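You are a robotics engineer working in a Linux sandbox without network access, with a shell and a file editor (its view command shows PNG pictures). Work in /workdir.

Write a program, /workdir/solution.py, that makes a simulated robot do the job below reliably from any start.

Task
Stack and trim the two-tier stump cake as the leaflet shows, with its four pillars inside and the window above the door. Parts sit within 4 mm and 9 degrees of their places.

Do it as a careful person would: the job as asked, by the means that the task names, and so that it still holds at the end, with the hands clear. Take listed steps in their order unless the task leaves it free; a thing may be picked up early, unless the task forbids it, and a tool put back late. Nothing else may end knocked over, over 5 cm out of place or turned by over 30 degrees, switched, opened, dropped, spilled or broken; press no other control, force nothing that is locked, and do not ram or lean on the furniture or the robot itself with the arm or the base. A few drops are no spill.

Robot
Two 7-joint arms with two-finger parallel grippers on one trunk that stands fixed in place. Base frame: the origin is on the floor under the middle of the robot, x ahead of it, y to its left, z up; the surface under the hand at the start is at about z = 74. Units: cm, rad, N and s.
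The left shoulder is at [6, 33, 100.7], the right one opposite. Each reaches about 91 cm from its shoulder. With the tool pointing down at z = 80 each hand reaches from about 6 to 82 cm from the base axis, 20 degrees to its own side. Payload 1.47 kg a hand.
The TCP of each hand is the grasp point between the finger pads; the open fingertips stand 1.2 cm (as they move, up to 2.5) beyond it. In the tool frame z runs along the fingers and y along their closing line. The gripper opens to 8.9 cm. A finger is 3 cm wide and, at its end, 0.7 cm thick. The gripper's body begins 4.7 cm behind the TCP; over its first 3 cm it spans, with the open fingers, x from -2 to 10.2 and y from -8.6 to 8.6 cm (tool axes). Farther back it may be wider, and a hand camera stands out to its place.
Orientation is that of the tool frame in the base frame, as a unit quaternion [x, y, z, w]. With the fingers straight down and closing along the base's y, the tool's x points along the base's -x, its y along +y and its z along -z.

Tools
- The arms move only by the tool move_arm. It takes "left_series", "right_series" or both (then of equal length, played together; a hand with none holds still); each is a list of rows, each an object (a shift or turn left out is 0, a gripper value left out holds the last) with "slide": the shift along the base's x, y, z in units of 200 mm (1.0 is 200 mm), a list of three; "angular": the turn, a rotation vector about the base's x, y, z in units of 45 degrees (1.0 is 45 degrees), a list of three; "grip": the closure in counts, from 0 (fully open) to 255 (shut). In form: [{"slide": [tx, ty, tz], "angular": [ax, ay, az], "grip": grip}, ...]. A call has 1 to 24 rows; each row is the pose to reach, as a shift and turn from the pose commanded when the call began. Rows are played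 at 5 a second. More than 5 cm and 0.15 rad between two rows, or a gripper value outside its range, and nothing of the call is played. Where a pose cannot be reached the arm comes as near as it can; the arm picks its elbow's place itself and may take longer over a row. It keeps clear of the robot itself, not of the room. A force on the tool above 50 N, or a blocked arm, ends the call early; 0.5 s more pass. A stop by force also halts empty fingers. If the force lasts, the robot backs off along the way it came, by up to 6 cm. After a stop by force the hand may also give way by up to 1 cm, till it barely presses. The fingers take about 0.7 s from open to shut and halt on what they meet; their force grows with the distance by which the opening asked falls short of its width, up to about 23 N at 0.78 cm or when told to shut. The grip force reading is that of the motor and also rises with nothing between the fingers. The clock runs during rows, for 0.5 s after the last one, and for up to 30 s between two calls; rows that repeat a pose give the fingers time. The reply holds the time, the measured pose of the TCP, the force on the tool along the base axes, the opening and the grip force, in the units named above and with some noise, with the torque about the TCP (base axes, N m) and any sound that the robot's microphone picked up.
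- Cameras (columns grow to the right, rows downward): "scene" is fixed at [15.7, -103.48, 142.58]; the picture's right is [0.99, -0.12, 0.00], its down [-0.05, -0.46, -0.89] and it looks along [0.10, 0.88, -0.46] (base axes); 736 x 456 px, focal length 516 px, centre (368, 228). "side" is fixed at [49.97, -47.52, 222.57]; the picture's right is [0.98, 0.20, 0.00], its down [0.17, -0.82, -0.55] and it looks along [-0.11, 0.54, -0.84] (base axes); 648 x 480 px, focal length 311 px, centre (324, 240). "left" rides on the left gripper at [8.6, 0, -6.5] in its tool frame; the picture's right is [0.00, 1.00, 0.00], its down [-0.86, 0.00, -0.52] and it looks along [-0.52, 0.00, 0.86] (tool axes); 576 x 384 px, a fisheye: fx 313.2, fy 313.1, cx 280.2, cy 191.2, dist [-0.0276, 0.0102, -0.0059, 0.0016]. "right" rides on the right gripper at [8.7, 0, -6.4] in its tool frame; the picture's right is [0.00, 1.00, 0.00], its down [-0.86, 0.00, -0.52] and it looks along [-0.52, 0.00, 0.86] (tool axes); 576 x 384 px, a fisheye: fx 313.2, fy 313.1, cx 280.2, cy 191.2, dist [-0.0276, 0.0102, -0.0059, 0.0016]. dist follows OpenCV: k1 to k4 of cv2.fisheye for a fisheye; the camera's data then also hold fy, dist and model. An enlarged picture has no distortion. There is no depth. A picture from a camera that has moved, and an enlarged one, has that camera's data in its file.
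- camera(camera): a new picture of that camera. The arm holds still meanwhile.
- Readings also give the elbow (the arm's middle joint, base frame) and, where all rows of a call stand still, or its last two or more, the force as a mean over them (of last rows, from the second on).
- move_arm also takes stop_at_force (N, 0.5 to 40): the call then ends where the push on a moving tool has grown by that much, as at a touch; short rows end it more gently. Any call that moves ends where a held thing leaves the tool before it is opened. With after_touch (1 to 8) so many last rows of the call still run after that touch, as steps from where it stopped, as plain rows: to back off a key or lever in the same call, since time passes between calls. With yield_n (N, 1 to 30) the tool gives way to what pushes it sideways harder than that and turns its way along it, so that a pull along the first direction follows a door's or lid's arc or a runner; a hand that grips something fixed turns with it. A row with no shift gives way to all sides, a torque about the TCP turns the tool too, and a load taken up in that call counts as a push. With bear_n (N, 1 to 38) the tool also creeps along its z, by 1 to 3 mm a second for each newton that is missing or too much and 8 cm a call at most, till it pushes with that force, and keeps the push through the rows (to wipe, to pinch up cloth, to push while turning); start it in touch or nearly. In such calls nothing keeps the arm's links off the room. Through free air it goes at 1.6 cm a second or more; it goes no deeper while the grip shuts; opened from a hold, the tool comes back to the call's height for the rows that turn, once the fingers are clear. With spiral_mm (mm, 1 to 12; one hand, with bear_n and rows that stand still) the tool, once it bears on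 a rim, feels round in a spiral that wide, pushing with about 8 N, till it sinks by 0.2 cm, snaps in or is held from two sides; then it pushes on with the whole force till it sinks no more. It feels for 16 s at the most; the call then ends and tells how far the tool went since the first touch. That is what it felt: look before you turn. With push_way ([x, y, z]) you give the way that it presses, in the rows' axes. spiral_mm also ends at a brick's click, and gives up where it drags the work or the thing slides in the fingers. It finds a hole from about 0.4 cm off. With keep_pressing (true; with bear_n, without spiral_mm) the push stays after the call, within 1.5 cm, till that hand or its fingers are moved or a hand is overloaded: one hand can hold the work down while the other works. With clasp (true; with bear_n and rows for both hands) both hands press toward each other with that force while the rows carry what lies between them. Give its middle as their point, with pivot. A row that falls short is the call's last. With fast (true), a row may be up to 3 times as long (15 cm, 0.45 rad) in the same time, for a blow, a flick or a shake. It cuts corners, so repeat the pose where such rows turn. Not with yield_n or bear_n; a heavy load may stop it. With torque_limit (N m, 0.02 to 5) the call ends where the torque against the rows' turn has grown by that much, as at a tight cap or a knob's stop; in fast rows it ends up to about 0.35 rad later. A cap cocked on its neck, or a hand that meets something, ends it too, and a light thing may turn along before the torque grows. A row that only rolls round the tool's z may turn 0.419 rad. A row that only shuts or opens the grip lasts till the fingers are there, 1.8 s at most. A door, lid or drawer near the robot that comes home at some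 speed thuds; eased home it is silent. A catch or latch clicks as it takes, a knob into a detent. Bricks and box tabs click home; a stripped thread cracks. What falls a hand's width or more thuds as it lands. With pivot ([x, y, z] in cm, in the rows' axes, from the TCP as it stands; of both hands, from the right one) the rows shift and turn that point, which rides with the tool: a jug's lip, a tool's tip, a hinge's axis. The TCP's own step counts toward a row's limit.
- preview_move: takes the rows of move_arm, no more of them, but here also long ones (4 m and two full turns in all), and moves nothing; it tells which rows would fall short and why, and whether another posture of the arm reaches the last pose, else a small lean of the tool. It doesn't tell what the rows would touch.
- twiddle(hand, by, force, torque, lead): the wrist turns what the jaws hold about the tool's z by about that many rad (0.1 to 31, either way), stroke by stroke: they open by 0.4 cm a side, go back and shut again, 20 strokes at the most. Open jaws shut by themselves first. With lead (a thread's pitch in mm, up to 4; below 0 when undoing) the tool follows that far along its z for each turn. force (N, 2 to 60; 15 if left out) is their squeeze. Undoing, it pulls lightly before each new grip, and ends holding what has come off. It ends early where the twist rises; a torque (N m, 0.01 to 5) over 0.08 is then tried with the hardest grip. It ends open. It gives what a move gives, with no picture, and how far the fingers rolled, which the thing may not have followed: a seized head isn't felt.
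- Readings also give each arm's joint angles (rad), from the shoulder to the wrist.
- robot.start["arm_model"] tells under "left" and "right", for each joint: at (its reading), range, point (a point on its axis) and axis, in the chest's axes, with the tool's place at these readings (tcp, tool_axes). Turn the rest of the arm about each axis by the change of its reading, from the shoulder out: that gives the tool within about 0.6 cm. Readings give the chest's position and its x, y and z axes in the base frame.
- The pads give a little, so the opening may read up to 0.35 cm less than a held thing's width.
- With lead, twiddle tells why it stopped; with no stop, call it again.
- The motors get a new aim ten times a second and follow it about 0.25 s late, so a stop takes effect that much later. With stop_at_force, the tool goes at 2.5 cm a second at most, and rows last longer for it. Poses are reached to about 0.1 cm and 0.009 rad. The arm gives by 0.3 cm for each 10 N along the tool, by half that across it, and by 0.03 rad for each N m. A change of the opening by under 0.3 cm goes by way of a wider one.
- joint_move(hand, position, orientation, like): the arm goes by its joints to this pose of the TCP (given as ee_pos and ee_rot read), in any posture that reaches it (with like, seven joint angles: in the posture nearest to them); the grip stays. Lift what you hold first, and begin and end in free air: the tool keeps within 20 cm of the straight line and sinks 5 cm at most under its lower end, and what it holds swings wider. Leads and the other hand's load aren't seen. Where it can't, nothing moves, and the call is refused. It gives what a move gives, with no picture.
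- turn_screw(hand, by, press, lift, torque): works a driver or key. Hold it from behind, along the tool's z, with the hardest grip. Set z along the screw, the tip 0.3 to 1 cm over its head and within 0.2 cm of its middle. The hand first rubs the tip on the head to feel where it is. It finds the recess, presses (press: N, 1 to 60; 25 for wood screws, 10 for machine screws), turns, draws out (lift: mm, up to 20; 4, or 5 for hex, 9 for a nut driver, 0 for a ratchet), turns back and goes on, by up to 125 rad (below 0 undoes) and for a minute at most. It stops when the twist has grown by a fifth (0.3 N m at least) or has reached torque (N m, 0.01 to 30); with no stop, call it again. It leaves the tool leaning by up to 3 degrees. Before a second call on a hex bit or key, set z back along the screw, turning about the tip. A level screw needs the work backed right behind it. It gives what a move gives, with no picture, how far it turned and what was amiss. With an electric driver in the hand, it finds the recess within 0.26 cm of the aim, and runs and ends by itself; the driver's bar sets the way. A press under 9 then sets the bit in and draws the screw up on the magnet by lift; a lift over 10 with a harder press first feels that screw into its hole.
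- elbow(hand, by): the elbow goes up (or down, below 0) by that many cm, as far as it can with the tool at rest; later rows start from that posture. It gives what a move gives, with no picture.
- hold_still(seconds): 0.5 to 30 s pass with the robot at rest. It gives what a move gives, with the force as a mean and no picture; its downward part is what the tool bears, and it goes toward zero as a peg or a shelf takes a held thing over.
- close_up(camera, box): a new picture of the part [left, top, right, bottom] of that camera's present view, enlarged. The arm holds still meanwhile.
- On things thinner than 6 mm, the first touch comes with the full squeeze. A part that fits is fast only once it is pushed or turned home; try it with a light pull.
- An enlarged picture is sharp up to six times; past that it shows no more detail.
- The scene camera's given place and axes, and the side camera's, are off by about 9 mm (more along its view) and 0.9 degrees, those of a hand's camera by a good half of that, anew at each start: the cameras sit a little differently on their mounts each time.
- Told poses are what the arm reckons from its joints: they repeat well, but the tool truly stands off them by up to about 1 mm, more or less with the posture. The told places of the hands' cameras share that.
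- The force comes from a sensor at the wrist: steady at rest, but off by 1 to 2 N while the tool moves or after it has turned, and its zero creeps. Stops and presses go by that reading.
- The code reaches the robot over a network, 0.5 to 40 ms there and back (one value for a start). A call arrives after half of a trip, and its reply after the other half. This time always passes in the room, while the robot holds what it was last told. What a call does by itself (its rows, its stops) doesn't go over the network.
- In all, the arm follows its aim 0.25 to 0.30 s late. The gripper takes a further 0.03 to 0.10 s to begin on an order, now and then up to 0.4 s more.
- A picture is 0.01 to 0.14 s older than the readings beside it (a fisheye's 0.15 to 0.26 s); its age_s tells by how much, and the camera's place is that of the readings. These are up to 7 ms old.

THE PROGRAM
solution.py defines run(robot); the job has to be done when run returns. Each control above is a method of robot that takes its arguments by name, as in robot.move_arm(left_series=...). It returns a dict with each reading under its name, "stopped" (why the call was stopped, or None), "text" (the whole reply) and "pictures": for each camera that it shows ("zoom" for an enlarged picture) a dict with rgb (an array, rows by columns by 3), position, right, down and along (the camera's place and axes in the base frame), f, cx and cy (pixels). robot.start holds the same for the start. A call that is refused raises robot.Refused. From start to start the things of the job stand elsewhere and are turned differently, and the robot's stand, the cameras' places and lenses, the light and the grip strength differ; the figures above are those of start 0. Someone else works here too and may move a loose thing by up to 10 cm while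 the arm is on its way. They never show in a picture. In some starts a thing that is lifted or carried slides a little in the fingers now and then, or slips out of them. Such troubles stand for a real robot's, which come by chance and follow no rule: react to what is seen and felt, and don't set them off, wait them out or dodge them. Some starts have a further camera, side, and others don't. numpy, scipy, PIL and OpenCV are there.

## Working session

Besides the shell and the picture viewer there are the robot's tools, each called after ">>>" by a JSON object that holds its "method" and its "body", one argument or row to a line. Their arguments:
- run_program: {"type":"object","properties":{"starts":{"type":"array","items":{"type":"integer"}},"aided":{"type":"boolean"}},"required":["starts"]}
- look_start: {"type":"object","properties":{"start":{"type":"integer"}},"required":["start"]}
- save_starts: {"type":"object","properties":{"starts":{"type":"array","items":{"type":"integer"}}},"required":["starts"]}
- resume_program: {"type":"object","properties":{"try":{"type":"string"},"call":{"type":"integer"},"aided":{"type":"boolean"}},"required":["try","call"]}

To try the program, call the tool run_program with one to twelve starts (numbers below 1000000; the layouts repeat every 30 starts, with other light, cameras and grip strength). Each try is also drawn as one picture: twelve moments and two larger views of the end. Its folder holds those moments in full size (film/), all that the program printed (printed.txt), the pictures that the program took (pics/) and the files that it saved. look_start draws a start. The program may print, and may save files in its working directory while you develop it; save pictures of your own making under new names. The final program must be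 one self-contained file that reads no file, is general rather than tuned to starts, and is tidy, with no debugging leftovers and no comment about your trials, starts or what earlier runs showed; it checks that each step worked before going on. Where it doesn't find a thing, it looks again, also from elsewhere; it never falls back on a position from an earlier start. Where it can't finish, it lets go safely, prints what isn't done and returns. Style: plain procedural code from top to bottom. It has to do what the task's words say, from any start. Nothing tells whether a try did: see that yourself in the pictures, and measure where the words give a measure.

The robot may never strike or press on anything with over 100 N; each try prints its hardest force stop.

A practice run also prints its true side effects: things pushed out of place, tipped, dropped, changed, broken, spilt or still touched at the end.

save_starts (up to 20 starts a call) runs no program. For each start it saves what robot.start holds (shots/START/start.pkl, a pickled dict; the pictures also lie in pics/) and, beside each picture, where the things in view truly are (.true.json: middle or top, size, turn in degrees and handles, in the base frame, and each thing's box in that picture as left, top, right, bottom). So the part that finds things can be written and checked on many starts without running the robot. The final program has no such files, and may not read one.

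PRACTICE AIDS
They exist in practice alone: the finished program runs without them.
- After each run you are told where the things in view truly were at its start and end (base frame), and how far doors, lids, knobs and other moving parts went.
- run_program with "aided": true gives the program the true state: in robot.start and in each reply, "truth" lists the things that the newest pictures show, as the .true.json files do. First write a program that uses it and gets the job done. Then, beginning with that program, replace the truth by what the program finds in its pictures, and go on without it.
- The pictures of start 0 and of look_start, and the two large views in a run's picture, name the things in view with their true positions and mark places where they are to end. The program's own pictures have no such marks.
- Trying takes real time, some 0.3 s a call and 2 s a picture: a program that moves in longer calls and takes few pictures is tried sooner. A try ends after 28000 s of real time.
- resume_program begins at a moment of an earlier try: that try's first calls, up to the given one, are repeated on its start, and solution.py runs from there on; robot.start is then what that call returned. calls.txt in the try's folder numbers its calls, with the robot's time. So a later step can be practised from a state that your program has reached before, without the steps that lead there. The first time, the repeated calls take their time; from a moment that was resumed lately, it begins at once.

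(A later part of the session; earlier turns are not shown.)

```bash
cd /workdir/dev && cat src/b_vision.py src/c_arm.py
```

```text
# ---------------------------------------------------------------- pictures

# Ranges of log red/green, log green/blue (both against the table's) and log brightness.
COLOURS = {
    "red": ((0.40, 2.0), (-0.50, 0.05), (-2.5, 2.0)),
    "orange": ((0.16, 0.55), (0.17, 0.90), (-1.2, 2.0)),
    "rust": ((0.17, 0.52), (-0.10, 0.19), (-1.0, 2.0)),
    "teal": ((-1.50, -0.24), (-0.50, -0.02), (-2.5, 2.0)),
    "yellow": ((-0.03, 0.17), (0.24, 1.20), (-1.0, 2.0)),
    "moss": ((-0.50, -0.12), (0.08, 0.90), (-1.5, 2.0)),
    "white": ((-0.22, -0.04), (-0.38, -0.10), (-0.65, 2.0)),
}


def project(pic, points):
    x, y, z = np.moveaxis((np.asarray(points, float) - pic["pose"][:3, 3]) @ pic["pose"][:3, :3], -1, 0)
    if pic["dist"] is None:
        gain = 1 / np.maximum(z, 1e-3)
    else:
        radius = np.hypot(x, y) + 1e-9
        angle = np.arctan2(radius, z)
        gain = angle * np.polyval(pic["dist"], angle ** 2) / radius
    return np.stack([x * gain, y * gain], -1) * pic["f"] + pic["centre"]


def rays_of(pic, pixels):
    flat = (np.asarray(pixels, float) - pic["centre"]) / pic["f"]
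    radius = norm(flat, axis=-1, keepdims=True) + 1e-9
    angle = np.arctan(radius)
    if pic["dist"] is not None:
        for _ in range(6):
            angle = radius / np.polyval(pic["dist"], angle ** 2)
    return np.concatenate([flat / radius * np.sin(angle), np.cos(angle)], -1) @ pic["pose"][:3, :3].T


def sample(image, pixels, outside=0.0):
    pixels = np.clip(pixels, -1e4, 1e4).astype(np.float32)
    return cv2.remap(image, pixels[..., 0], pixels[..., 1], cv2.INTER_LINEAR,
                     borderMode=cv2.BORDER_CONSTANT, borderValue=(outside,) * 3)


def within(pic, pixels, border=2):
    return ((pixels > border) & (pixels < np.array(pic["rgb"].shape[1::-1]) - 1 - border)).all(-1)


def tints(rgb):
    red, green, blue = np.moveaxis(np.log(rgb + 8), -1, 0)
    bright = np.log(rgb.mean(-1) + 8)
    return np.stack([red - green, green - blue, bright - np.percentile(bright, 65)], -1).astype(np.float32)


def likeness(pic, colour, shaded=False):
    """How much each pixel has a colour, from 0 to 1. With shaded, its brightness doesn't count."""
    if (colour, shaded) not in pic:
        tint = tints(pic["rgb"]) - state["table tint"][pic["hand"]]
        low, high = np.array(COLOURS[colour]).T
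        inside = np.minimum(tint - low, high - tint) / (0.06, 0.08, 0.3) + 0.5
        pic[colour, shaded] = inside.clip(0, 1)[..., :2 if shaded else 3].prod(-1).astype(np.float32)
    return pic[colour, shaded]


def read_picture(hand, raw, tool, opening):
    """A camera's picture with its calibrated pose and the hand's own fingers as they stood."""
    told = np.eye(4)
    told[:3] = np.array([raw["right"], raw["down"], raw["along"], raw["position"]], float).T
    told[:3, :3] = Rotation.from_matrix(told[:3, :3]).as_matrix()
    told[:3, 3] += state["offset"][hand]
    fisheye = raw.get("dist") is not None and np.any(raw["dist"])
    return dict(hand=hand, told=told, pose=told @ state["mount"][hand], tool=tool,
                rgb=cv2.GaussianBlur(np.asarray(raw["rgb"], np.float32), (0, 0), 0.6 if fisheye else 1.0),
                f=np.array([raw["f"], raw.get("fy", raw["f"]) if fisheye else raw["f"]]),
                centre=np.array([raw["cx"], raw["cy"]]) - 0.5,
                dist=np.r_[raw["dist"][::-1], 1.0] if fisheye else None,
                fingers=[body for pose in finger_poses(opening) for body in placed(FINGER, tool @ pose)]
                + placed(PALM[:1], tool))


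def table_tint(pic):
    """The commonest tint of the surface in front of a hand camera."""
    xs, ys = np.meshgrid(np.arange(0, 28, 0.5), np.arange(-30, 30, 0.5))
    pixels = project(pic, np.stack([xs + pic["pose"][0, 3], ys + pic["pose"][1, 3], xs * 0 + state["table"]], -1))
    seen = sample(tints(pic["rgb"]), pixels)[within(pic, pixels)]
    seen = seen[seen[:, 2] > -0.5, :2]
    tint = np.median(seen[seen[:, 1] > np.percentile(seen[:, 1], 30)], axis=0)
    for width in (0.08, 0.05, 0.04):
        tint = np.median(seen[norm(seen - tint, axis=1) < width], axis=0)
    return np.r_[tint, 0.0]


# ---------------------------------------------------------------- fitting a shape to pictures

def outline(pic, shape, pose, others):
    """Points on the visible outlines of a shape, their outward normals in the picture, their solids."""
    scale = pic["f"][0] / norm(apply(pose, shape[0]["middle"]) - pic["pose"][:3, 3])
    points, normals, owners = [], [], []
    for index, piece in enumerate(shape):
        if piece["sharp"]:
            flat = project(pic, apply(pose, piece["corners"]))
            ring = cv2.convexHull(flat.astype(np.float32), returnPoints=False)[:, 0]
            sides = flat[np.roll(ring, -1)] - flat[ring]
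            lengths = norm(sides, axis=1) + 1e-9
            at = np.linspace(0, lengths.sum(), int(np.clip(lengths.sum() / scale / 0.16, 12, 200)), endpoint=False)
            side = np.searchsorted(np.cumsum(lengths), at, side="right")
            rest = ((np.cumsum(lengths)[side] - at) / lengths[side])[:, None]
            points.append(piece["corners"][ring[side]] * rest + piece["corners"][np.roll(ring, -1)[side]] * (1 - rest))
            normals.append(sides[side, ::-1] * (1, -1) / lengths[side, None])
            owners.append(np.full(len(at), index))
    points, normals, owners = np.vstack(points), np.vstack(normals), np.concatenate(owners)
    pixels, eye = project(pic, apply(pose, points)), pic["pose"][:3, 3]
    bodies = placed(shape, pose) + others + pic["fingers"]
    inner = cast(bodies, eye, rays_of(pic, pixels - normals * 0.04 * scale))[0]
    outer, outer_far = cast(bodies, eye, rays_of(pic, pixels + normals * 0.1 * scale))
    hidden = (outer >= len(shape)) & (outer_far < norm(apply(pose, points) - eye, axis=1) - 0.5)
    keep = (inner == owners) & (outer != owners) & ~hidden & within(pic, pixels, 4)
    return points[keep], normals[keep], owners[keep], scale


def find_edges(pic, shape, pose, others, reach):
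    """For each outline point, the picture's best edge within reach along its normal, and its strength."""
    points, normals, owners, scale = outline(pic, shape, pose, others)
    if not len(points):
        return None
    pixels = project(pic, apply(pose, points))
    blur = max(1.0, reach * scale / 14)
    gap, span = round(2.5 * blur), max(reach * scale, 2.0)
    steps = np.arange(-math.ceil(span) - gap, math.ceil(span) + gap + 1)
    lines = pixels[:, None] + normals[:, None] * steps[:, None]
    beside = normals[:, None, ::-1] * (1, -1) * max(1.0, 0.04 * scale)
    rgb = sum(sample(pic["rgb"], lines + k * beside) for k in (-1, 0, 1)) / 3
    rise = ndimage.gaussian_filter1d(rgb, blur, axis=1, order=1, mode="nearest")
    slope = norm(rise, axis=2)
    contrast = slope * (blur + 1) * 2.5 / (rgb.mean(2) + 25) * within(pic, lines, gap)
    worth = contrast / (contrast + 0.15)
    for index in np.unique(owners):
        mine, colour = owners == index, shape[index]["colour"]
        if colour == "dark":
            worth[mine] *= np.where(rise[mine].sum(2) > 0, 1, 0.1)
        elif colour in COLOURS:
            like = ndimage.gaussian_filter1d(sample(likeness(pic, colour, True), lines[mine]), blur, axis=1)
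            worth[mine] *= (0.25 + 0.75 * np.roll(like, gap, 1)) * (1 - 0.6 * np.roll(like, -gap, 1))
    worth *= (slope >= np.roll(slope, 1, 1)) & (slope >= np.roll(slope, -1, 1)) & (abs(steps) <= span)
    best = (worth * np.exp(-0.7 * (steps / span) ** 2)).argmax(1).clip(1, len(steps) - 2)
    before, peak, after = (slope[np.arange(len(best)), best + k] for k in (-1, 0, 1))
    where = steps[best] + (0.5 * (before - after) / np.minimum(before - 2 * peak + after, -1e-6)).clip(-0.5, 0.5)
    return dict(pic=pic, points=points, normals=normals / scale, found=pixels + normals * where[:, None],
                worth=worth[np.arange(len(best)), best])


def misfit(edges, world):
    return ((project(edges["pic"], world) - edges["found"]) * edges["normals"]).sum(1)


def fit(pics, shape, pose, sigma, others=(), reach=0.6, axes=None):
    """Moves a pose till the shape's outline lies on the pictures' edges.

    sigma tells how far the pose may be off along and about the given axes (else its own).
    Returns the pose and the share of the visible outline that has an edge.
    """
    axes = pose if axes is None else axes
    start, six, stiff = inv(axes) @ pose, np.zeros(6), 1 / np.array(sigma, float) ** 2
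    reaches = [max(0.12, reach * 0.68 ** k) for k in range(math.ceil(math.log(reach / 0.12) / 0.385) + 2)]
    for reach in reaches:
        seen = [edges for pic in pics if (edges := find_edges(pic, shape, pose, list(others), reach))]
        if not seen:
            return pose, 0.0
        trust = min(1, 30 / sum(len(edges["points"]) for edges in seen)) / (0.02 + 0.15 * reach) ** 2
        for _ in range(4):
            normal, push = np.diag(stiff), -stiff * six
            for edges in seen:
                world = apply(pose, edges["points"])
                error = misfit(edges, world)
                slope = np.stack([misfit(edges, world + 0.01 * axis) - error for axis in axes[:3, :3].T], 1) / 0.01
                rows = np.hstack([slope, np.radians(np.cross(apply(inv(axes), world) - six[:3], slope))])
                weight = trust * edges["worth"] / (1 + (error / (0.3 * reach)) ** 2)
                normal += rows.T @ (rows * weight[:, None])
                push -= rows.T @ (error * weight)
            step = np.linalg.solve(normal, push)
            six = np.r_[six[:3] + step[:3], turn_of(turn(*step[3:]) @ turn(*six[3:]))]
            pose = axes @ motion(six) @ start
    good = np.concatenate([(abs(misfit(e, apply(pose, e["points"]))) < 0.07) * np.minimum(1, e["worth"] / 0.25)
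                           for e in seen])
    return pose, good.sum() / max(len(good), 20)


def best_fit(pics, shape, pose, sigma, others, axes, starts):
    """Fits from the given pose and, if that is poor, from some (shift, turn) starts around it."""
    best, handicap = fit(pics, shape, pose, sigma, others, 0.6, axes), 0.08
    for start in starts if best[1] < 0.85 else ():
        other = fit(pics, shape, axes @ motion(start) @ inv(axes) @ pose, sigma, others, 0.6, axes)
        if other[1] > best[1] + handicap:
            best, handicap = other, 0.0
    return best


def colour_match(pics, shape, pose, others=(), around=None):
    """Overlap, from 0 to 1, of the pixels that have the shape's colours and those that should."""
    corners = apply(pose, np.vstack([piece["corners"] for piece in shape]))
    both = either = 1e-6
    for pic in pics:
        flat = project(pic, corners if around is None else around)
        xs, ys = np.meshgrid(*[np.linspace(low, high, 36) for low, high in zip(flat.min(0), flat.max(0))])
        pixels = np.stack([xs, ys], -1).reshape(1, -1, 2)
        first = cast(placed(shape, pose) + list(others) + pic["fingers"], pic["pose"][:3, 3], rays_of(pic, pixels[0]))[0]
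        shown = (first < len(shape)) & within(pic, pixels[0])
        for colour in {piece["colour"] for piece in shape} & set(COLOURS):
            like = sample(likeness(pic, colour), pixels)[0] * shown
            should = np.isin(first, [i for i, piece in enumerate(shape) if piece["colour"] == colour]) & shown
            both += like[should].sum()
            either += should.sum() + (0 if colour == "white" else like[~should].sum())
    return both / either if either > 10 else 0.0


# ---------------------------------------------------------------- the arms

def call(control, **arguments):
    reply = getattr(state["robot"], control)(**arguments)
    state["readings"].update(reply)
    return reply


def tool_of(hand):
    pose = shift(*(state["readings"][hand + "_ee_pos"] + state["offset"][hand]))
    pose[:3, :3] = Rotation.from_quat(state["readings"][hand + "_ee_rot"]).as_matrix()
    return pose


def joints_of(hand):
    return np.array(state["readings"][hand + "_joint angles"], float)


def opening_of(hand):
    return float(np.clip(state["readings"][hand + "_opening"], 0, FULL_OPEN))


def read_arm(start, hand):
    """The arm's joints as screws in the base frame."""
    model, chest = start["arm_model"][hand], shift(*start["chest position"])
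    chest[:3, :3] = np.transpose(start["chest axes"])
    axes = np.array(model["axis"]) @ chest[:3, :3].T
    axes /= norm(axes, axis=1, keepdims=True)
    points, screws, tool = apply(chest, model["point"]), np.zeros((7, 4, 4)), shift(*model["tcp"])
    screws[:, :3, :3] = [np.cross(np.eye(3), axis) for axis in axes]
    screws[:, :3, 3] = np.cross(points, axes)
    tool[:3, :3] = Rotation.from_matrix(np.transpose(model["tool_axes"])).as_matrix()
    return dict(axes=axes, points=points, screws=screws, tool=chest @ tool,
                at=np.array(model["at"]), limits=np.array(model["range"]).T)


def forward(hand, joints):
    """Tool poses, joint places and joint axes for rows of joint angles."""
    arm = state["arm"][hand]
    pose, points, axes = np.tile(np.eye(4), (len(joints), 1, 1)), [], []
    for k, screw in enumerate(arm["screws"]):
        points.append(pose[:, :3, :3] @ arm["points"][k] + pose[:, :3, 3])
        axes.append(pose[:, :3, :3] @ arm["axes"][k])
        angle = (joints[:, k] - arm["at"][k])[:, None, None]
        pose = pose @ (np.eye(4) + np.sin(angle) * screw + (1 - np.cos(angle)) * (screw @ screw))
    return pose @ arm["tool"], np.stack(points, 1), np.stack(axes, 1)


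def postures(hand, poses, like=None):
    """Elbow-up joint angles for tool poses, and how awkward each is (infinite if out of reach)."""
    arm, poses = state["arm"][hand], np.array(poses)
    low, high = arm["limits"]
    joints = np.tile([0, 0, 0, 1.8, 0, 1.5, 0] if like is None else like, (len(poses), 1))
    if like is None:
        wrist = poses[:, :3, 3] - 20 * poses[:, :3, 2] - arm["points"][0]
        joints[:, 0] = np.arctan2(wrist[:, 1], np.maximum(wrist[:, 0], 5)) * np.sign(arm["axes"][0, 2])
    rest, ease = joints.copy(), np.array([0.1, 0, 1, 0, 0.1, 0, 0])
    for step in range(36):
        tools, points, axes = forward(hand, joints)
        rolling = step > 12 or like is not None
        error = np.hstack([(poses[:, :3, 3] - tools[:, :3, 3]) / 30,
                           np.radians(turn_of(poses @ inv(tools))) if rolling
                           else np.cross(tools[:, :3, 2], poses[:, :3, 2])])
        if step == 12 and like is None:
            joints[:, 6] += np.radians(turn_of(poses @ inv(tools)) * axes[:, 6]).sum(1)
            joints[:, 6] = (joints[:, 6] + math.pi) % (2 * math.pi) - math.pi
            continue
        slopes = np.concatenate([np.cross(axes, tools[:, None, :3, 3] - points) / 30, axes], 2)
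        inward = np.clip(joints, low + 0.35, high - 0.35) - joints
        firm = 1e4 if step > 20 else 300
        normal = firm * slopes @ slopes.transpose(0, 2, 1) + np.eye(7) * (ease + 8 * (inward != 0) + 1.5)[:, None]
        push = firm * (slopes @ error[..., None])[..., 0] + ease * (rest - joints) + 8 * inward
        change = np.linalg.solve(normal, push[..., None])[..., 0]
        joints = joints + change / np.maximum(1, abs(change).max(1, keepdims=True) / 0.35)
    margin = np.minimum(joints - low, high - joints).min(1)
    agility = np.linalg.svd(slopes, compute_uv=False)[:, -1]
    cost = 0.5 * abs(joints[:, 2]) + 6 * np.maximum(0, 0.4 - margin) + 15 * np.maximum(0, 0.25 - agility)
    return joints, np.where((norm(error, axis=1) < 0.005) & (margin > 0.12) & (agility > 0.06), cost, np.inf)


def obstacles(*skip):
    """The solids of everything known, but for the given things and what is in a hand."""
    return [body for thing in state["things"] if thing["pose"] is not None and not thing.get("held")
            and not any(thing is other for other in skip) for body in placed(thing["shape"], thing["pose"])]


def arm_clearance(hand, joints, bodies):
    """Least distance from the forearm and wrist, taken as rows of balls, to the solids."""
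    tools, points, _ = forward(hand, np.atleast_2d(joints))
    balls = [points[:, 3] + (points[:, 5] - points[:, 3]) * k for k in (0, 0.25, 0.5, 0.75, 1)]
    balls += [points[:, 6]] + [tools[:, :3, 3] - back * tools[:, :3, 2] for back in (17, 21, 25)]
    return clearance(np.vstack(balls), bodies, np.repeat([6.5] * 4 + [7.0, 5.0, 4.5, 4.5, 4.5], len(tools)))


def carried_skin(hand):
    """Points on a hand as it is now, and on what it holds, in the tool's frame."""
    held = [apply(thing["held"][1], skin(piece, 1.0)) for thing in state["things"]
            if thing.get("held") and thing["held"][0] == hand for piece in thing["shape"]]
    return np.vstack([hand_skin(opening_of(hand))] + held)


def between(start, end, spacing=2.0):
    """Poses along the straight move from one pose to another."""
    move, spin = end[:3, 3] - start[:3, 3], turn_of(end @ inv(start))
    count = max(1, math.ceil(norm(move) / spacing), math.ceil(norm(spin) / spacing / 4))
    return [shift(*(start[:3, 3] + move * k / count)) @ turn(*(spin * k / count)) @ shift(*-start[:3, 3]) @ start
            for k in range(count + 1)]


def all_clear(poses, points, bodies, margin):
    return all(clearance(apply(pose, points), bodies, enough=margin) >= margin for pose in poses)


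def slide(hand, goal, step=4.0, guard=None, settle=0, opening=None):
    """Moves the tool straight, step cm a row. Returns False if a touch or anything else stopped it."""
    here = tool_of(hand)
    move, spin = goal[:3, 3] - here[:3, 3], turn_of(goal @ inv(here))
    count = max(1, math.ceil(norm(move) / step), math.ceil(norm(spin) / 7))
    extra = {} if opening is None else {"grip": round(255 * (1 - min(opening, FULL_OPEN) / FULL_OPEN))}
    for done in range(0, count, 20):
        shares = [k / count for k in range(1, min(20, count - done) + 1)]
        shares += shares[-1:] * (settle if done + 20 >= count else 0)
        rows = [dict(slide=(move * share / 20).tolist(), angular=(spin * share / 45).tolist(), **extra) for share in shares]
        if call("move_arm", **{hand + "_series": rows}, **({"stop_at_force": guard} if guard else {}))["stopped"]:
            return False
    return True


def set_opening(hand, opening):
    call("move_arm", **{hand + "_series": [{"grip": round(255 * (1 - min(opening, FULL_OPEN) / FULL_OPEN))}] * 2})


def arrived(hand, goal):
    error = inv(goal) @ tool_of(hand)
    return norm(error[:3, 3]) < 0.4 and norm(turn_of(error)) < 2


def ways_out(hand, pose, joints, points, bodies):
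    """The (length, pose, joints) of free places above a pose, some nearer the middle of the arm's reach."""
    inward, margin = np.clip(48 - pose[0, 3], -9, 9), min(1.5, clearance(apply(pose, points), bodies) - 0.3)
    moves = [(0, 0, 6), (0, 0, 12), (inward / 2, 0, 8), (0, 0, 19), (inward, 0, 19)]
    ends = [shift(*move) @ pose for move in moves]
    return [(0, pose, joints)] + [(norm(move), end, angles) for move, end, angles, cost
                                  in zip(moves, ends, *postures(hand, ends, joints))
                                  if cost < np.inf and all_clear(between(pose, end), points, bodies, margin)]


def travel(hand, goal):
    """Takes the hand to a pose through free air, lifting it on the way as needed."""
    park(HANDS[1 - HANDS.index(hand)])
    return free_move(hand, goal)


def swing(hand, pose, joints):
    """Takes the arm by its joints to a pose. False if that is refused or stopped."""
    try:
        return not call("joint_move", hand=hand, position=(pose[:3, 3] - state["offset"][hand]).tolist(),
                        orientation=Rotation.from_matrix(pose[:3, :3]).as_quat().tolist(), like=joints.tolist())["stopped"]
    except state["robot"].Refused:
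        return False


def free_move(hand, goal):
    here, points = tool_of(hand), carried_skin(hand)
    bodies = obstacles() + placed(PALM, tool_of(HANDS[1 - HANDS.index(hand)]))
    margin = min([1.5] + [clearance(apply(pose, points), bodies) - 0.3 for pose in (here, goal)])
    (joints,), (cost,) = postures(hand, [goal])
    if cost == np.inf:
        return False
    if abs(joints - joints_of(hand)).max() < 0.4 and all_clear(between(here, goal, 1.0), points, bodies, margin):
        if slide(hand, goal, settle=2) and arrived(hand, goal):
            return True
    routes = itertools.product(ways_out(hand, tool_of(hand), joints_of(hand), points, bodies),
                               ways_out(hand, goal, joints, points, bodies))
    for (lift, up, first), (_, down, last) in sorted(routes, key=lambda route: route[0][0] + route[1][0]):
        path = np.linspace(first, last, 3 + int(abs(first - last).max() / 0.07))
        if arm_clearance(hand, path, bodies) > 1 and all_clear(forward(hand, path)[0], points, bodies, 2.5):
            if lift and not slide(hand, up):
                return False
            if not swing(hand, down, last):
                if all_clear(between(tool_of(hand), down), points, bodies, 2):
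                    slide(hand, down)
                if not arrived(hand, down):
                    return False
            return slide(hand, goal, settle=2) and arrived(hand, goal)
    return False


def park(hand):
    """Takes an idle hand up to its own side, out of the other's way."""
    side = 1 if hand == "left" else -1
    spots = [shift(33, 50 * side, 112) @ aim(heading) for heading in (-40 * side, -90 * side, 180, 90 * side)]
    if norm(tool_of(hand)[:3, 3] - spots[0][:3, 3]) > 3:
        roll = abs(postures(hand, spots)[0][:, 6] - joints_of(hand)[6])
        any(free_move(hand, spots[k]) for k in np.argsort(roll))


# ---------------------------------------------------------------- looking with a hand camera

def snap(hand):
    return read_picture(hand, call("camera", camera=hand)["pictures"][hand], tool_of(hand), opening_of(hand))


def zoom(hand, points):
    """An enlarged picture of some points, or a plain one if they don't fit into it."""
    view = dict(state["first"][hand], pose=tool_of(hand) @ LENS @ state["mount"][hand])
    size = np.array(view["rgb"].shape[1::-1])
    pixels = project(view, points).clip(0, size)
    side = max(96, np.ptp(pixels, axis=0).max() + 24)
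    if side > size[1] - 20:
        return snap(hand)
    corner = ((pixels.min(0) + pixels.max(0) - side) / 2).clip(0, size - side)
    reply = call("close_up", camera=hand, box=[int(v) for v in np.r_[corner, corner + side]])
    return read_picture(hand, reply["pictures"]["zoom"], tool_of(hand), opening_of(hand))


def corners_of(shape, pose, spread=0.0):
    corners = apply(pose, np.vstack([piece["corners"] for piece in shape]))
    return (corners[:, None] + box(*[(-spread, spread)] * 2, (0,))).reshape(-1, 3) if spread else corners


def viewpoint(target, distance, heading, pitch, roll=0.0, off=19.0):
    """The tool pose that shows a point from a distance, off degrees from the way the fingers point."""
    sight = np.array([-math.sin(math.radians(off)), 0, math.cos(math.radians(off))])
    return shift(*target) @ aim(heading, pitch, roll) @ shift(*(-distance * sight - LENS[:3, 3]))


def go_to_best(hands, choices):
    """Takes a hand to the cheapest of some (cost, pose) choices that is in free air. Returns that hand."""
    ranked, bodies = [], obstacles()
    for hand in hands:
        joints, costs = postures(hand, [pose for _, pose in choices])
        costs += 0.5 * abs(joints - joints_of(hand)).max(1) + [cost for cost, _ in choices]
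        ranked += [(costs[k], hand, k, joints[k]) for k in np.flatnonzero(costs < np.inf)]
    tries = 0
    for _, hand, k, joints in sorted(ranked, key=lambda entry: entry[0]):
        if all_clear([choices[k][1]], carried_skin(hand), bodies, 3) and arm_clearance(hand, joints, bodies) > 2:
            if travel(hand, choices[k][1]):
                return hand
            tries += 1
            if tries == 6:
                break
    return None


def view(hands, points, earlier=(), skip=(), like=None):
    """An enlarged picture of some points, from a free side that adds to the earlier pictures of them.

    With like, a hand that is turned as in that pose is preferred.
    """
    middle, bodies, choices = (points.min(0) + points.max(0)) / 2, obstacles(*skip), []
    nearest = max(19, 3 * norm(points - middle, axis=1).max())
    sights = [(middle - pic["pose"][:3, 3]) / norm(middle - pic["pose"][:3, 3]) for pic in earlier]
    probes = points[::max(1, len(points) // 24)]
    loads = [thing for thing in state["things"] if thing.get("held")]
    for heading, pitch, farther in itertools.product(range(0, 360, 30), (-15, 5, 22), (0, 8, 16)):
        pose = viewpoint(middle, nearest + farther, heading, pitch, off=11 if loads else 19)
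        eye = apply(pose, LENS[:3, 3])
        lengths = norm(probes - eye, axis=1)
        load = [body for thing in loads for body in placed(thing["shape"], pose @ thing["held"][1])]
        hidden = np.mean(cast(bodies + load, eye, (probes - eye) / lengths[:, None])[1] < lengths - 1.5)
        apart = min([norm((middle - eye) / norm(middle - eye) - sight) for sight in sights], default=1)
        turned = 0 if like is None else norm(turn_of(pose @ inv(like))) / 25
        choices.append((8 * hidden + 6 * max(0, 0.7 - apart) + farther / 12 + abs(pitch - 5) / 30 + turned, pose))
    hand = go_to_best(hands, choices)
    return zoom(hand, points) if hand else None
```

```bash
cd /workdir/dev && cat src/d_find.py
```

```text
# ---------------------------------------------------------------- finding the things

CELL = 0.2
HOLES = {"cake": [(PILLAR_HOLES, 1.09), (TOADSTOOL_HOLES, 0.46)], "tier": [(CANDLE_HOLES, 0.625)]}
# For each loose part: the usual area of its first colour, and the turns in which it can rest.
RESTING = {
    "door": (14.0, [turn(x=angle) for angle in (0, -43, 112)] + [turn(y=angle) for angle in (-90, 90)]),
    "fungus": (5.5, [turn()]),
    "toadstool": (5.5, [turn(x=73), turn(), turn(x=180)]),
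    "candle": (5.5, [turn(x=90)]),
    "pillar": (16.0, [turn(x=90)]),
}


def add_thing(kind, pose=None, shape=None, base=None):
    thing = dict(kind=kind, pose=pose, shape=shape or SHAPES[kind], base=base, held=None, done=False, misses=[])
    state["things"].append(thing)
    return thing


def things_of(*kinds):
    return [thing for thing in state["things"] if thing["kind"] in kinds]


def move_thing(thing, pose):
    """Gives a thing a new pose and takes along what stands on it."""
    for rider in state["things"]:
        if rider["base"] is thing:
            move_thing(rider, pose @ inv(thing["pose"]) @ rider["pose"])
    thing["pose"] = pose


def grid_of(xs, ys, cell=CELL):
    x, y = np.meshgrid(np.arange(*xs, cell), np.arange(*ys, cell))
    return np.stack([x, y, 0 * x], -1)


def from_above(pic, image, grid, height, bodies=()):
    """A picture's image laid on a level plane, and where that plane is in plain sight."""
    points, eye = grid + (0, 0, height), pic["pose"][:3, 3]
    pixels, sights = project(pic, points), (points[::3, ::3] - eye).reshape(-1, 3)
    lengths = norm(sights, axis=1)
    free = cast(pic["fingers"] + list(bodies), eye, sights / lengths[:, None])[1] > lengths - 0.5
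    free = free.reshape(points[::3, ::3].shape[:2]).repeat(3, 0).repeat(3, 1)[:grid.shape[0], :grid.shape[1]]
    return sample(image, pixels), free & within(pic, pixels)


def mean_of(layers):
    """The mean of (image, in sight) pairs."""
    return sum(image * seen for image, seen in layers) / np.maximum(sum(seen * 1.0 for _, seen in layers), 1)


def colour_map(pics, colour, grid, heights, bodies=()):
    return mean_of([from_above(pic, likeness(pic, colour), grid, z, bodies) for pic in pics for z in heights])


def hole_map(pics, radius, grid, height):
    """How much each place on a plane looks like a dark hole of a radius."""
    disc = cv2.getStructuringElement(cv2.MORPH_ELLIPSE, (2 * round(radius / CELL) + 5,) * 2)
    layers = []
    for pic in pics:
        bright, seen = from_above(pic, np.log(pic["rgb"][..., 0] + 12), grid, height)
        darker = cv2.morphologyEx(bright, cv2.MORPH_BLACKHAT, disc).clip(0, 0.9)
        layers.append((cv2.GaussianBlur(darker, (0, 0), 0.55 * radius / CELL), seen))
    return np.sqrt(mean_of(layers))


def best_match(layers, grid, yaws):
    """The level pose at which the (map, spots, weight) layers have the highest mean, and that mean."""
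    best, pad, (rows, columns) = (-1.0, None), round(10 / CELL), grid.shape[:2]
    padded = [np.pad(image * weight / len(spots), pad).astype(np.float32) for image, spots, weight in layers]
    for yaw in yaws:
        total = np.zeros((rows, columns), np.float32)
        for image, (_, spots, _) in zip(padded, layers):
            for i, j in np.round(np.array(spots) @ turn(z=yaw)[:2, :2].T / CELL + pad).astype(int):
                total += image[j:j + rows, i:i + columns]
        if total.max() > best[0]:
            best = total.max(), shift(*grid.reshape(-1, 3)[total.argmax()]) @ turn(z=yaw)
    return best[1], best[0] / sum(weight for _, _, weight in layers)


def find_tier(kind, pics, grid, heights, yaws=np.arange(0, 360, 2.5)):
    """The large or the small tier by the pattern of its holes, with its top at one of some heights."""
    found = []
    for height in heights:
        layers = [(hole_map(pics, radius, grid, height), spots, len(spots)) for spots, radius in HOLES[kind]]
        if kind == "tier":
            moss = cv2.dilate(colour_map(pics, "moss", grid, [height]), np.ones((3, 3)))
            layers.append((moss, lathe([(3.95, 0)], sides=16)[:, :2], 2))
        pose, score = best_match(layers, grid, yaws)
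        found.append((shift(z=height - (TIER_HEIGHT if kind == "tier" else 0)) @ pose, score))
    return max(found, key=lambda entry: entry[1])


def find_rack(pics, grid, rack):
    """The rack, by what stands in it and by its empty holes. None if it isn't seen."""
    riders = [thing for thing in state["things"] if thing["base"] is rack]
    bodies, table = obstacles(rack, *riders), state["table"]
    layers = [(np.maximum(colour_map(pics, SHAPES[kind][0]["colour"], grid, table + np.array(heights), bodies),
                          hole_map(pics, radius, grid, table + RACK_TOP)), RACK_PLACES[kind], weight)
              for kind, heights, radius, weight in (("pillar", (4, 6, 8), 1.05, 2), ("candle", (3.5, 5, 6.3), 0.55, 3))]
    pose, score = best_match(layers, grid, np.arange(0, 360, 2.0))
    shape = rack["shape"] + [moved(piece, inv(rack["pose"]) @ thing["pose"]) for thing in riders for piece in thing["shape"]]
    return fit(pics, shape, shift(z=table) @ pose, (1, 1, 0.01, 0.03, 0.03, 3), bodies)[0] if score > 0.35 else None


def find_leaflet(pics, cake):
    """The middle of the leaflet's lower edge: where a white sheet, 42 wide, begins behind the cake."""
    x, y = cake["pose"][:2, 3]
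    grid = grid_of((x + 5, x + 40), (y - 40, y + 40), 0.5)
    layers = [from_above(pic, likeness(pic, "white"), grid, state["table"], obstacles(*things_of("room"))) for pic in pics]
    vote = np.where(np.any([seen for _, seen in layers], axis=0), np.minimum(mean_of(layers) - 0.25, 0.25), 0.0)
    sheet = np.zeros((97, 17))
    sheet[6:-6, 2:8], sheet[6:-6, 8:] = -1, 0.7
    sheet[:6, 8:] = sheet[-6:, 8:] = -2
    scores = ndimage.correlate(vote, sheet, mode="constant")[50:-50, 14:-14]
    return shift(*grid[50:-50, 14:-14].reshape(-1, 3)[scores.argmax()][:2], state["table"])


def find_boards(pics, grid):
    """The flat marble boards, as low slabs that the fingers should keep off."""
    bodies = obstacles(*things_of("board", "door", "fungus", "toadstool"))
    grey = colour_map(pics, "white", grid, [state["table"] + 0.8], bodies) > 0.45
    grey = cv2.morphologyEx(grey.astype(np.uint8), cv2.MORPH_CLOSE, np.ones((5, 5)))
    grey = cv2.morphologyEx(grey, cv2.MORPH_OPEN, cv2.getStructuringElement(cv2.MORPH_ELLIPSE, (13, 13)))
    boards = []
    for contour in cv2.findContours(grey, cv2.RETR_EXTERNAL, cv2.CHAIN_APPROX_SIMPLE)[0]:
        (i, j), sides, yaw = cv2.minAreaRect(contour)
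        a, b = (np.array(sides) + 1) * CELL / 2
        if 4 < min(a, b) < 6.5 and max(a, b) < 14:
            pose = shift(grid[0, 0, 0] + i * CELL, grid[0, 0, 1] + j * CELL, state["table"]) @ turn(z=yaw)
            boards.append((pose, [solid("board", box((-a, a), (-b, b), (0, 0.8)))]))
    return boards


def blobs(pic, kind):
    """Places of the patches in a picture that have the colour and about the size of a loose part."""
    patches = cv2.morphologyEx((likeness(pic, SHAPES[kind][0]["colour"]) > 0.5).astype(np.uint8),
                               cv2.MORPH_OPEN, np.ones((2, 2) if pic["dist"] is not None else (5, 5)))
    count, _, sizes, middles = cv2.connectedComponentsWithStats(patches)
    if count < 2:
        return []
    eye, rays = pic["pose"][:3, 3], rays_of(pic, middles[1:])
    bodies = obstacles(*[thing for thing in things_of(*RESTING) if not thing["done"] and not thing["base"]])
    first, far = cast(bodies + pic["fingers"], eye, rays)
    found = []
    for ray, index, distance, pixels in zip(rays, first, far, sizes[1:, cv2.CC_STAT_AREA]):
        if 0 <= index < len(bodies) and bodies[index][1]["colour"] in ("table", "board", "plain", "dark"):
            distance -= (2.5 if kind == "door" else 1.2) / max(0.3, -ray[2])
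            share = pixels * (distance / pic["f"][0]) ** 2 / RESTING[kind][0]
            if 0.2 < share < 1.9:
                found.append((eye + ray * distance, min(share, 1.0)))
    return found


def sightings(pics, kind):
    """The places where pictures show a loose part that isn't yet done, the likeliest first."""
    groups = []
    for point, weight in sorted((blob for pic in pics for blob in blobs(pic, kind)), key=lambda blob: -blob[1]):
        group = next((group for group in groups if norm(group[0][0][:2] - point[:2]) < 3), None)
        if group is None:
            groups.append([(point, weight)])
        else:
            group.append((point, weight))
    groups.sort(key=lambda group: -sum(weight ** 2 for _, weight in group))
    return [np.average([point for point, _ in group], 0, [weight for _, weight in group]) for group in groups]


def level_spin(kind, pose):
    """A round part's pose, spun about its own axis so that its y axis is level."""
    if kind in ("door", "fungus", "tier") or tilt_of(pose) < 15:
        return pose
    return pose @ turn(z=math.degrees(math.atan2(pose[2, 1], pose[2, 0])))


def recognise(thing, pics, middle):
    """The pose of a loose part whose coloured piece is at about middle, and how well it fits."""
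    shape, others = thing["shape"], obstacles(thing, *things_of("room", "board"))
    around, guesses = middle + box(*[(-4.5, 4.5)] * 2, (-1, 1)), []
    for rest in RESTING[thing["kind"]][1]:
        poses = [shift(*middle) @ turn(z=yaw) @ rest @ shift(*-shape[0]["middle"]) for yaw in range(0, 360, 15)]
        guesses += [(colour_match(pics, shape, pose, others, around), pose) for pose in poses]
    fits = []
    for _, guess in sorted(guesses, key=lambda guess: -guess[0]):
        if len(fits) < 5 and all(norm(turn_of(guess @ inv(tried))) > 35 for _, _, tried in fits):
            pose, _ = fit(pics, shape, guess, (1, 1, 1, 25, 25, 25), others, reach=1.0)
            pose, support = fit(pics, shape, pose, (1, 1, 1, 25, 25, 25), others, reach=0.4)
            fits.append((support * colour_match(pics, shape, pose, others, around) ** 0.5, pose, guess))
    score, pose, _ = max(fits, key=lambda entry: entry[0])
    return level_spin(thing["kind"], pose), score


def inspect(thing, point):
    """Looks at a place from two or three sides and measures the loose part there. False if none is."""
    pics, normal, push = [], 0.02 * np.eye(3), 0.02 * point
    for _ in range(3):
        pic = view(HANDS, point + lathe([(5.0, 0)], sides=8), pics, skip=[thing])
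        near = [place for place, _ in blobs(pic, thing["kind"]) if norm(place[:2] - point[:2]) < 4.5] if pic else []
        if not near:
            return False
        pics.append(pic)
        eye = pic["pose"][:3, 3]
        ray = min(near, key=lambda place: norm(place - point)) - eye
        across = np.eye(3) - np.outer(ray, ray) / (ray @ ray)
        normal, push = normal + across, push + across @ eye
        point = np.linalg.solve(normal, push)
        if len(pics) > 1:
            pose, score = recognise(thing, pics, point)
            if score > (0.65 if len(pics) == 2 else 0.45):
                thing["pose"] = pose
                return True
    return False


def table_grid():
    wall = things_of("room")[0]["pose"][0, 3] + 19.5
    return grid_of((wall - 62, wall - 1), (-72, 72))


def survey():
    """Plain pictures of the whole table, from both hands."""
    wall, pics = things_of("room")[0]["pose"][0, 3] + 19.5, []
    nudge = np.array([(0, 0), (5, -7), (-4, 7)][state["surveys"] % 3])
    state["surveys"] += 1
    for hand in sorted(HANDS, key=lambda hand: abs(tool_of(hand)[1, 3])):
        side = 1 if hand == "left" else -1
        for back, across in ((42, 14), (20, 34), (42, 46)):
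            target = np.r_[np.array([wall - back, across * side]) + nudge, state["table"]]
            choices = [(abs(math.sin(math.radians(heading))) * 4 + abs(pitch + 15) / 15 + (distance - 36) / 6,
                        viewpoint(target, distance, heading, pitch))
                       for heading, pitch, distance in itertools.product(range(0, 360, 20), (-15, 0, 15), (36, 42))]
            if go_to_best([hand], choices):
                pics.append(snap(hand))
    state["survey"] = pics
    return pics


def hole_places(thing):
    return corners_of([piece for piece in thing["shape"] if piece["colour"] == "dark"], thing["pose"], 0.8)


def calibrate(hand, cake):
    """Finds how a hand's camera sits, and the cake, from pictures of its holes taken from many sides."""
    holes = np.array([(x, y, 0) for x, y in PILLAR_HOLES + TOADSTOOL_HOLES])
    ways = np.array(list(itertools.product(range(0, 360, 30), (-32, -10, 14), (-22, 0, 22), (23, 34))), float)
    marks = np.c_[np.cos(np.radians(ways[:, 0])), np.sin(np.radians(ways[:, 0])), ways[:, 1:] / (28, 28, 14)]
    used, seen = [], []
    while len(seen) < 6 and len(used) < 14:
        middle = apply(cake["pose"], (0, -0.7, 0))
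        poses = [viewpoint(middle, distance, heading, pitch, roll) for heading, pitch, roll, distance in ways]
        novelty = np.min([norm(marks - marks[k], axis=1) for k in used], axis=0) if used else 0 * ways[:, 0]
        if not go_to_best([hand], list(zip(-4 * novelty, poses))):
            break
        used.append(int(np.argmin([norm(pose - tool_of(hand)) for pose in poses])))
        pic = zoom(hand, hole_places(cake))
        grid = grid_of(middle[0] + np.array([-12, 12]), middle[1] + np.array([-12, 12]))
        pose, score = find_tier("cake", [pic], grid, [middle[2]])
        pose, support = fit([pic], cake["shape"], pose, (1, 1, 1, 3, 3, 3), reach=0.4)
        if score < 0.5 or support < 0.7 or norm(pose[:2, 3] - cake["pose"][:2, 3]) > 2.5:
            pose, score = find_tier("cake", [snap(hand)], grid_of((25, 85), (-35, 35)), [middle[2]])
            if score > 0.5 and norm(pose[:2, 3] - cake["pose"][:2, 3]) > 2.5:
                cake["pose"], seen = pose, []
            continue
        pixels = project(pic, apply(pose, holes))
        seen.append((pic, pixels, within(pic, pixels, 20) * norm(middle - pic["pose"][:3, 3]) / pic["f"][0]))
    if len(seen) < 4:
        return None

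    def errors(x):
        places = apply(cake["pose"] @ shift(*x[6:9]) @ turn(z=x[9]), holes)
        misses = [(project(dict(pic, pose=pic["told"] @ motion(x[:6])), places) - pixels) * scale[:, None] / 0.04
                  for pic, pixels, scale in seen]
        return np.r_[np.ravel(misses), x[:6] / 0.5]

    best = least_squares(errors, np.zeros(10)).x
    state["mount"][hand] = motion(best[:6])
    return cake["pose"] @ shift(*best[6:9]) @ turn(z=best[9])


def find_cake(pics):
    """The large tier by its holes, or by the small tier's once that covers them. None if not seen."""
    grid, top = grid_of((25, 85), (-36, 36)), state["table"] + CAKE_HEIGHT
    if any(tier["done"] for tier in things_of("tier")):
        pose, score = find_tier("tier", pics, grid, [top + TIER_SEAT[2, 3] + TIER_HEIGHT])
        pose = pose @ inv(TIER_SEAT)
    else:
        pose, score = find_tier("cake", pics, grid, [top])
    return pose if score > 0.5 else None


def find_ring(pics, tier):
    """The pastry ring: under the small tier, or else by its bright rim."""
    if tier["pose"][2, 3] > state["table"] + 3.5:
        return shift(*tier["pose"][:2, 3], state["table"])
    grid = table_grid()
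    rim = colour_map(pics, "white", grid, [state["table"] + 4], obstacles(*things_of("ring")))
    rim = np.sqrt(cv2.morphologyEx(rim.astype(np.float32), cv2.MORPH_TOPHAT, np.ones((5, 5))).clip(0))
    pose, score = best_match([(rim, lathe([(4.15, 0)])[:, :2], 1)], grid, [0])
    return shift(z=state["table"]) @ pose if score > 0.25 else None


def take_stock():
    """Surveys the table and notes where everything is that isn't yet on the cake."""
    pics, grid = survey(), table_grid()
    room, cake, tier, rack, ring = (things_of(kind)[0] for kind in ("room", "cake", "tier", "rack", "ring"))
    pose = find_cake(pics)
    if pose is not None and norm(pose[:2, 3] - cake["pose"][:2, 3]) > 1:
        move_thing(cake, pose)
    if not tier["done"] and not tier["held"]:
        pose, score = find_tier("tier", pics, grid, state["table"] + TIER_HEIGHT + np.array([4, 2.5, 1]))
        tier["pose"] = pose if score > 0.52 else None
        if tier["pose"] is not None and ring["pose"] is None:
            ring["pose"] = find_ring(pics, tier)
    pose = find_rack(pics, grid, rack)
    if pose is not None:
        move_thing(rack, pose)
    if state["surveys"] == 1:
        room["pose"] = find_leaflet(pics, cake)
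    state["things"] = [thing for thing in state["things"] if thing["kind"] != "board"]
    for pose, shape in find_boards(pics, grid):
        add_thing("board", pose, shape)
    for kind in RESTING:
        loose = [thing for thing in things_of(kind) if not (thing["done"] or thing["base"] or thing["held"])]
        for thing in loose:
            thing["pose"], thing["rough"] = None, True
        found = [recognise(loose[0], [pic for pic in pics if any(norm(point - place) < 3.5 for place, _ in blobs(pic, kind))], point)
                 for point in sightings(pics, kind)[:len(loose) + 2]] if loose else []
        state["places"][kind] = [pose for pose, _ in sorted(found, key=lambda entry: -entry[1])]
        for thing in loose:
            thing["pose"] = state["places"][kind].pop(0) if state["places"][kind] else None
```

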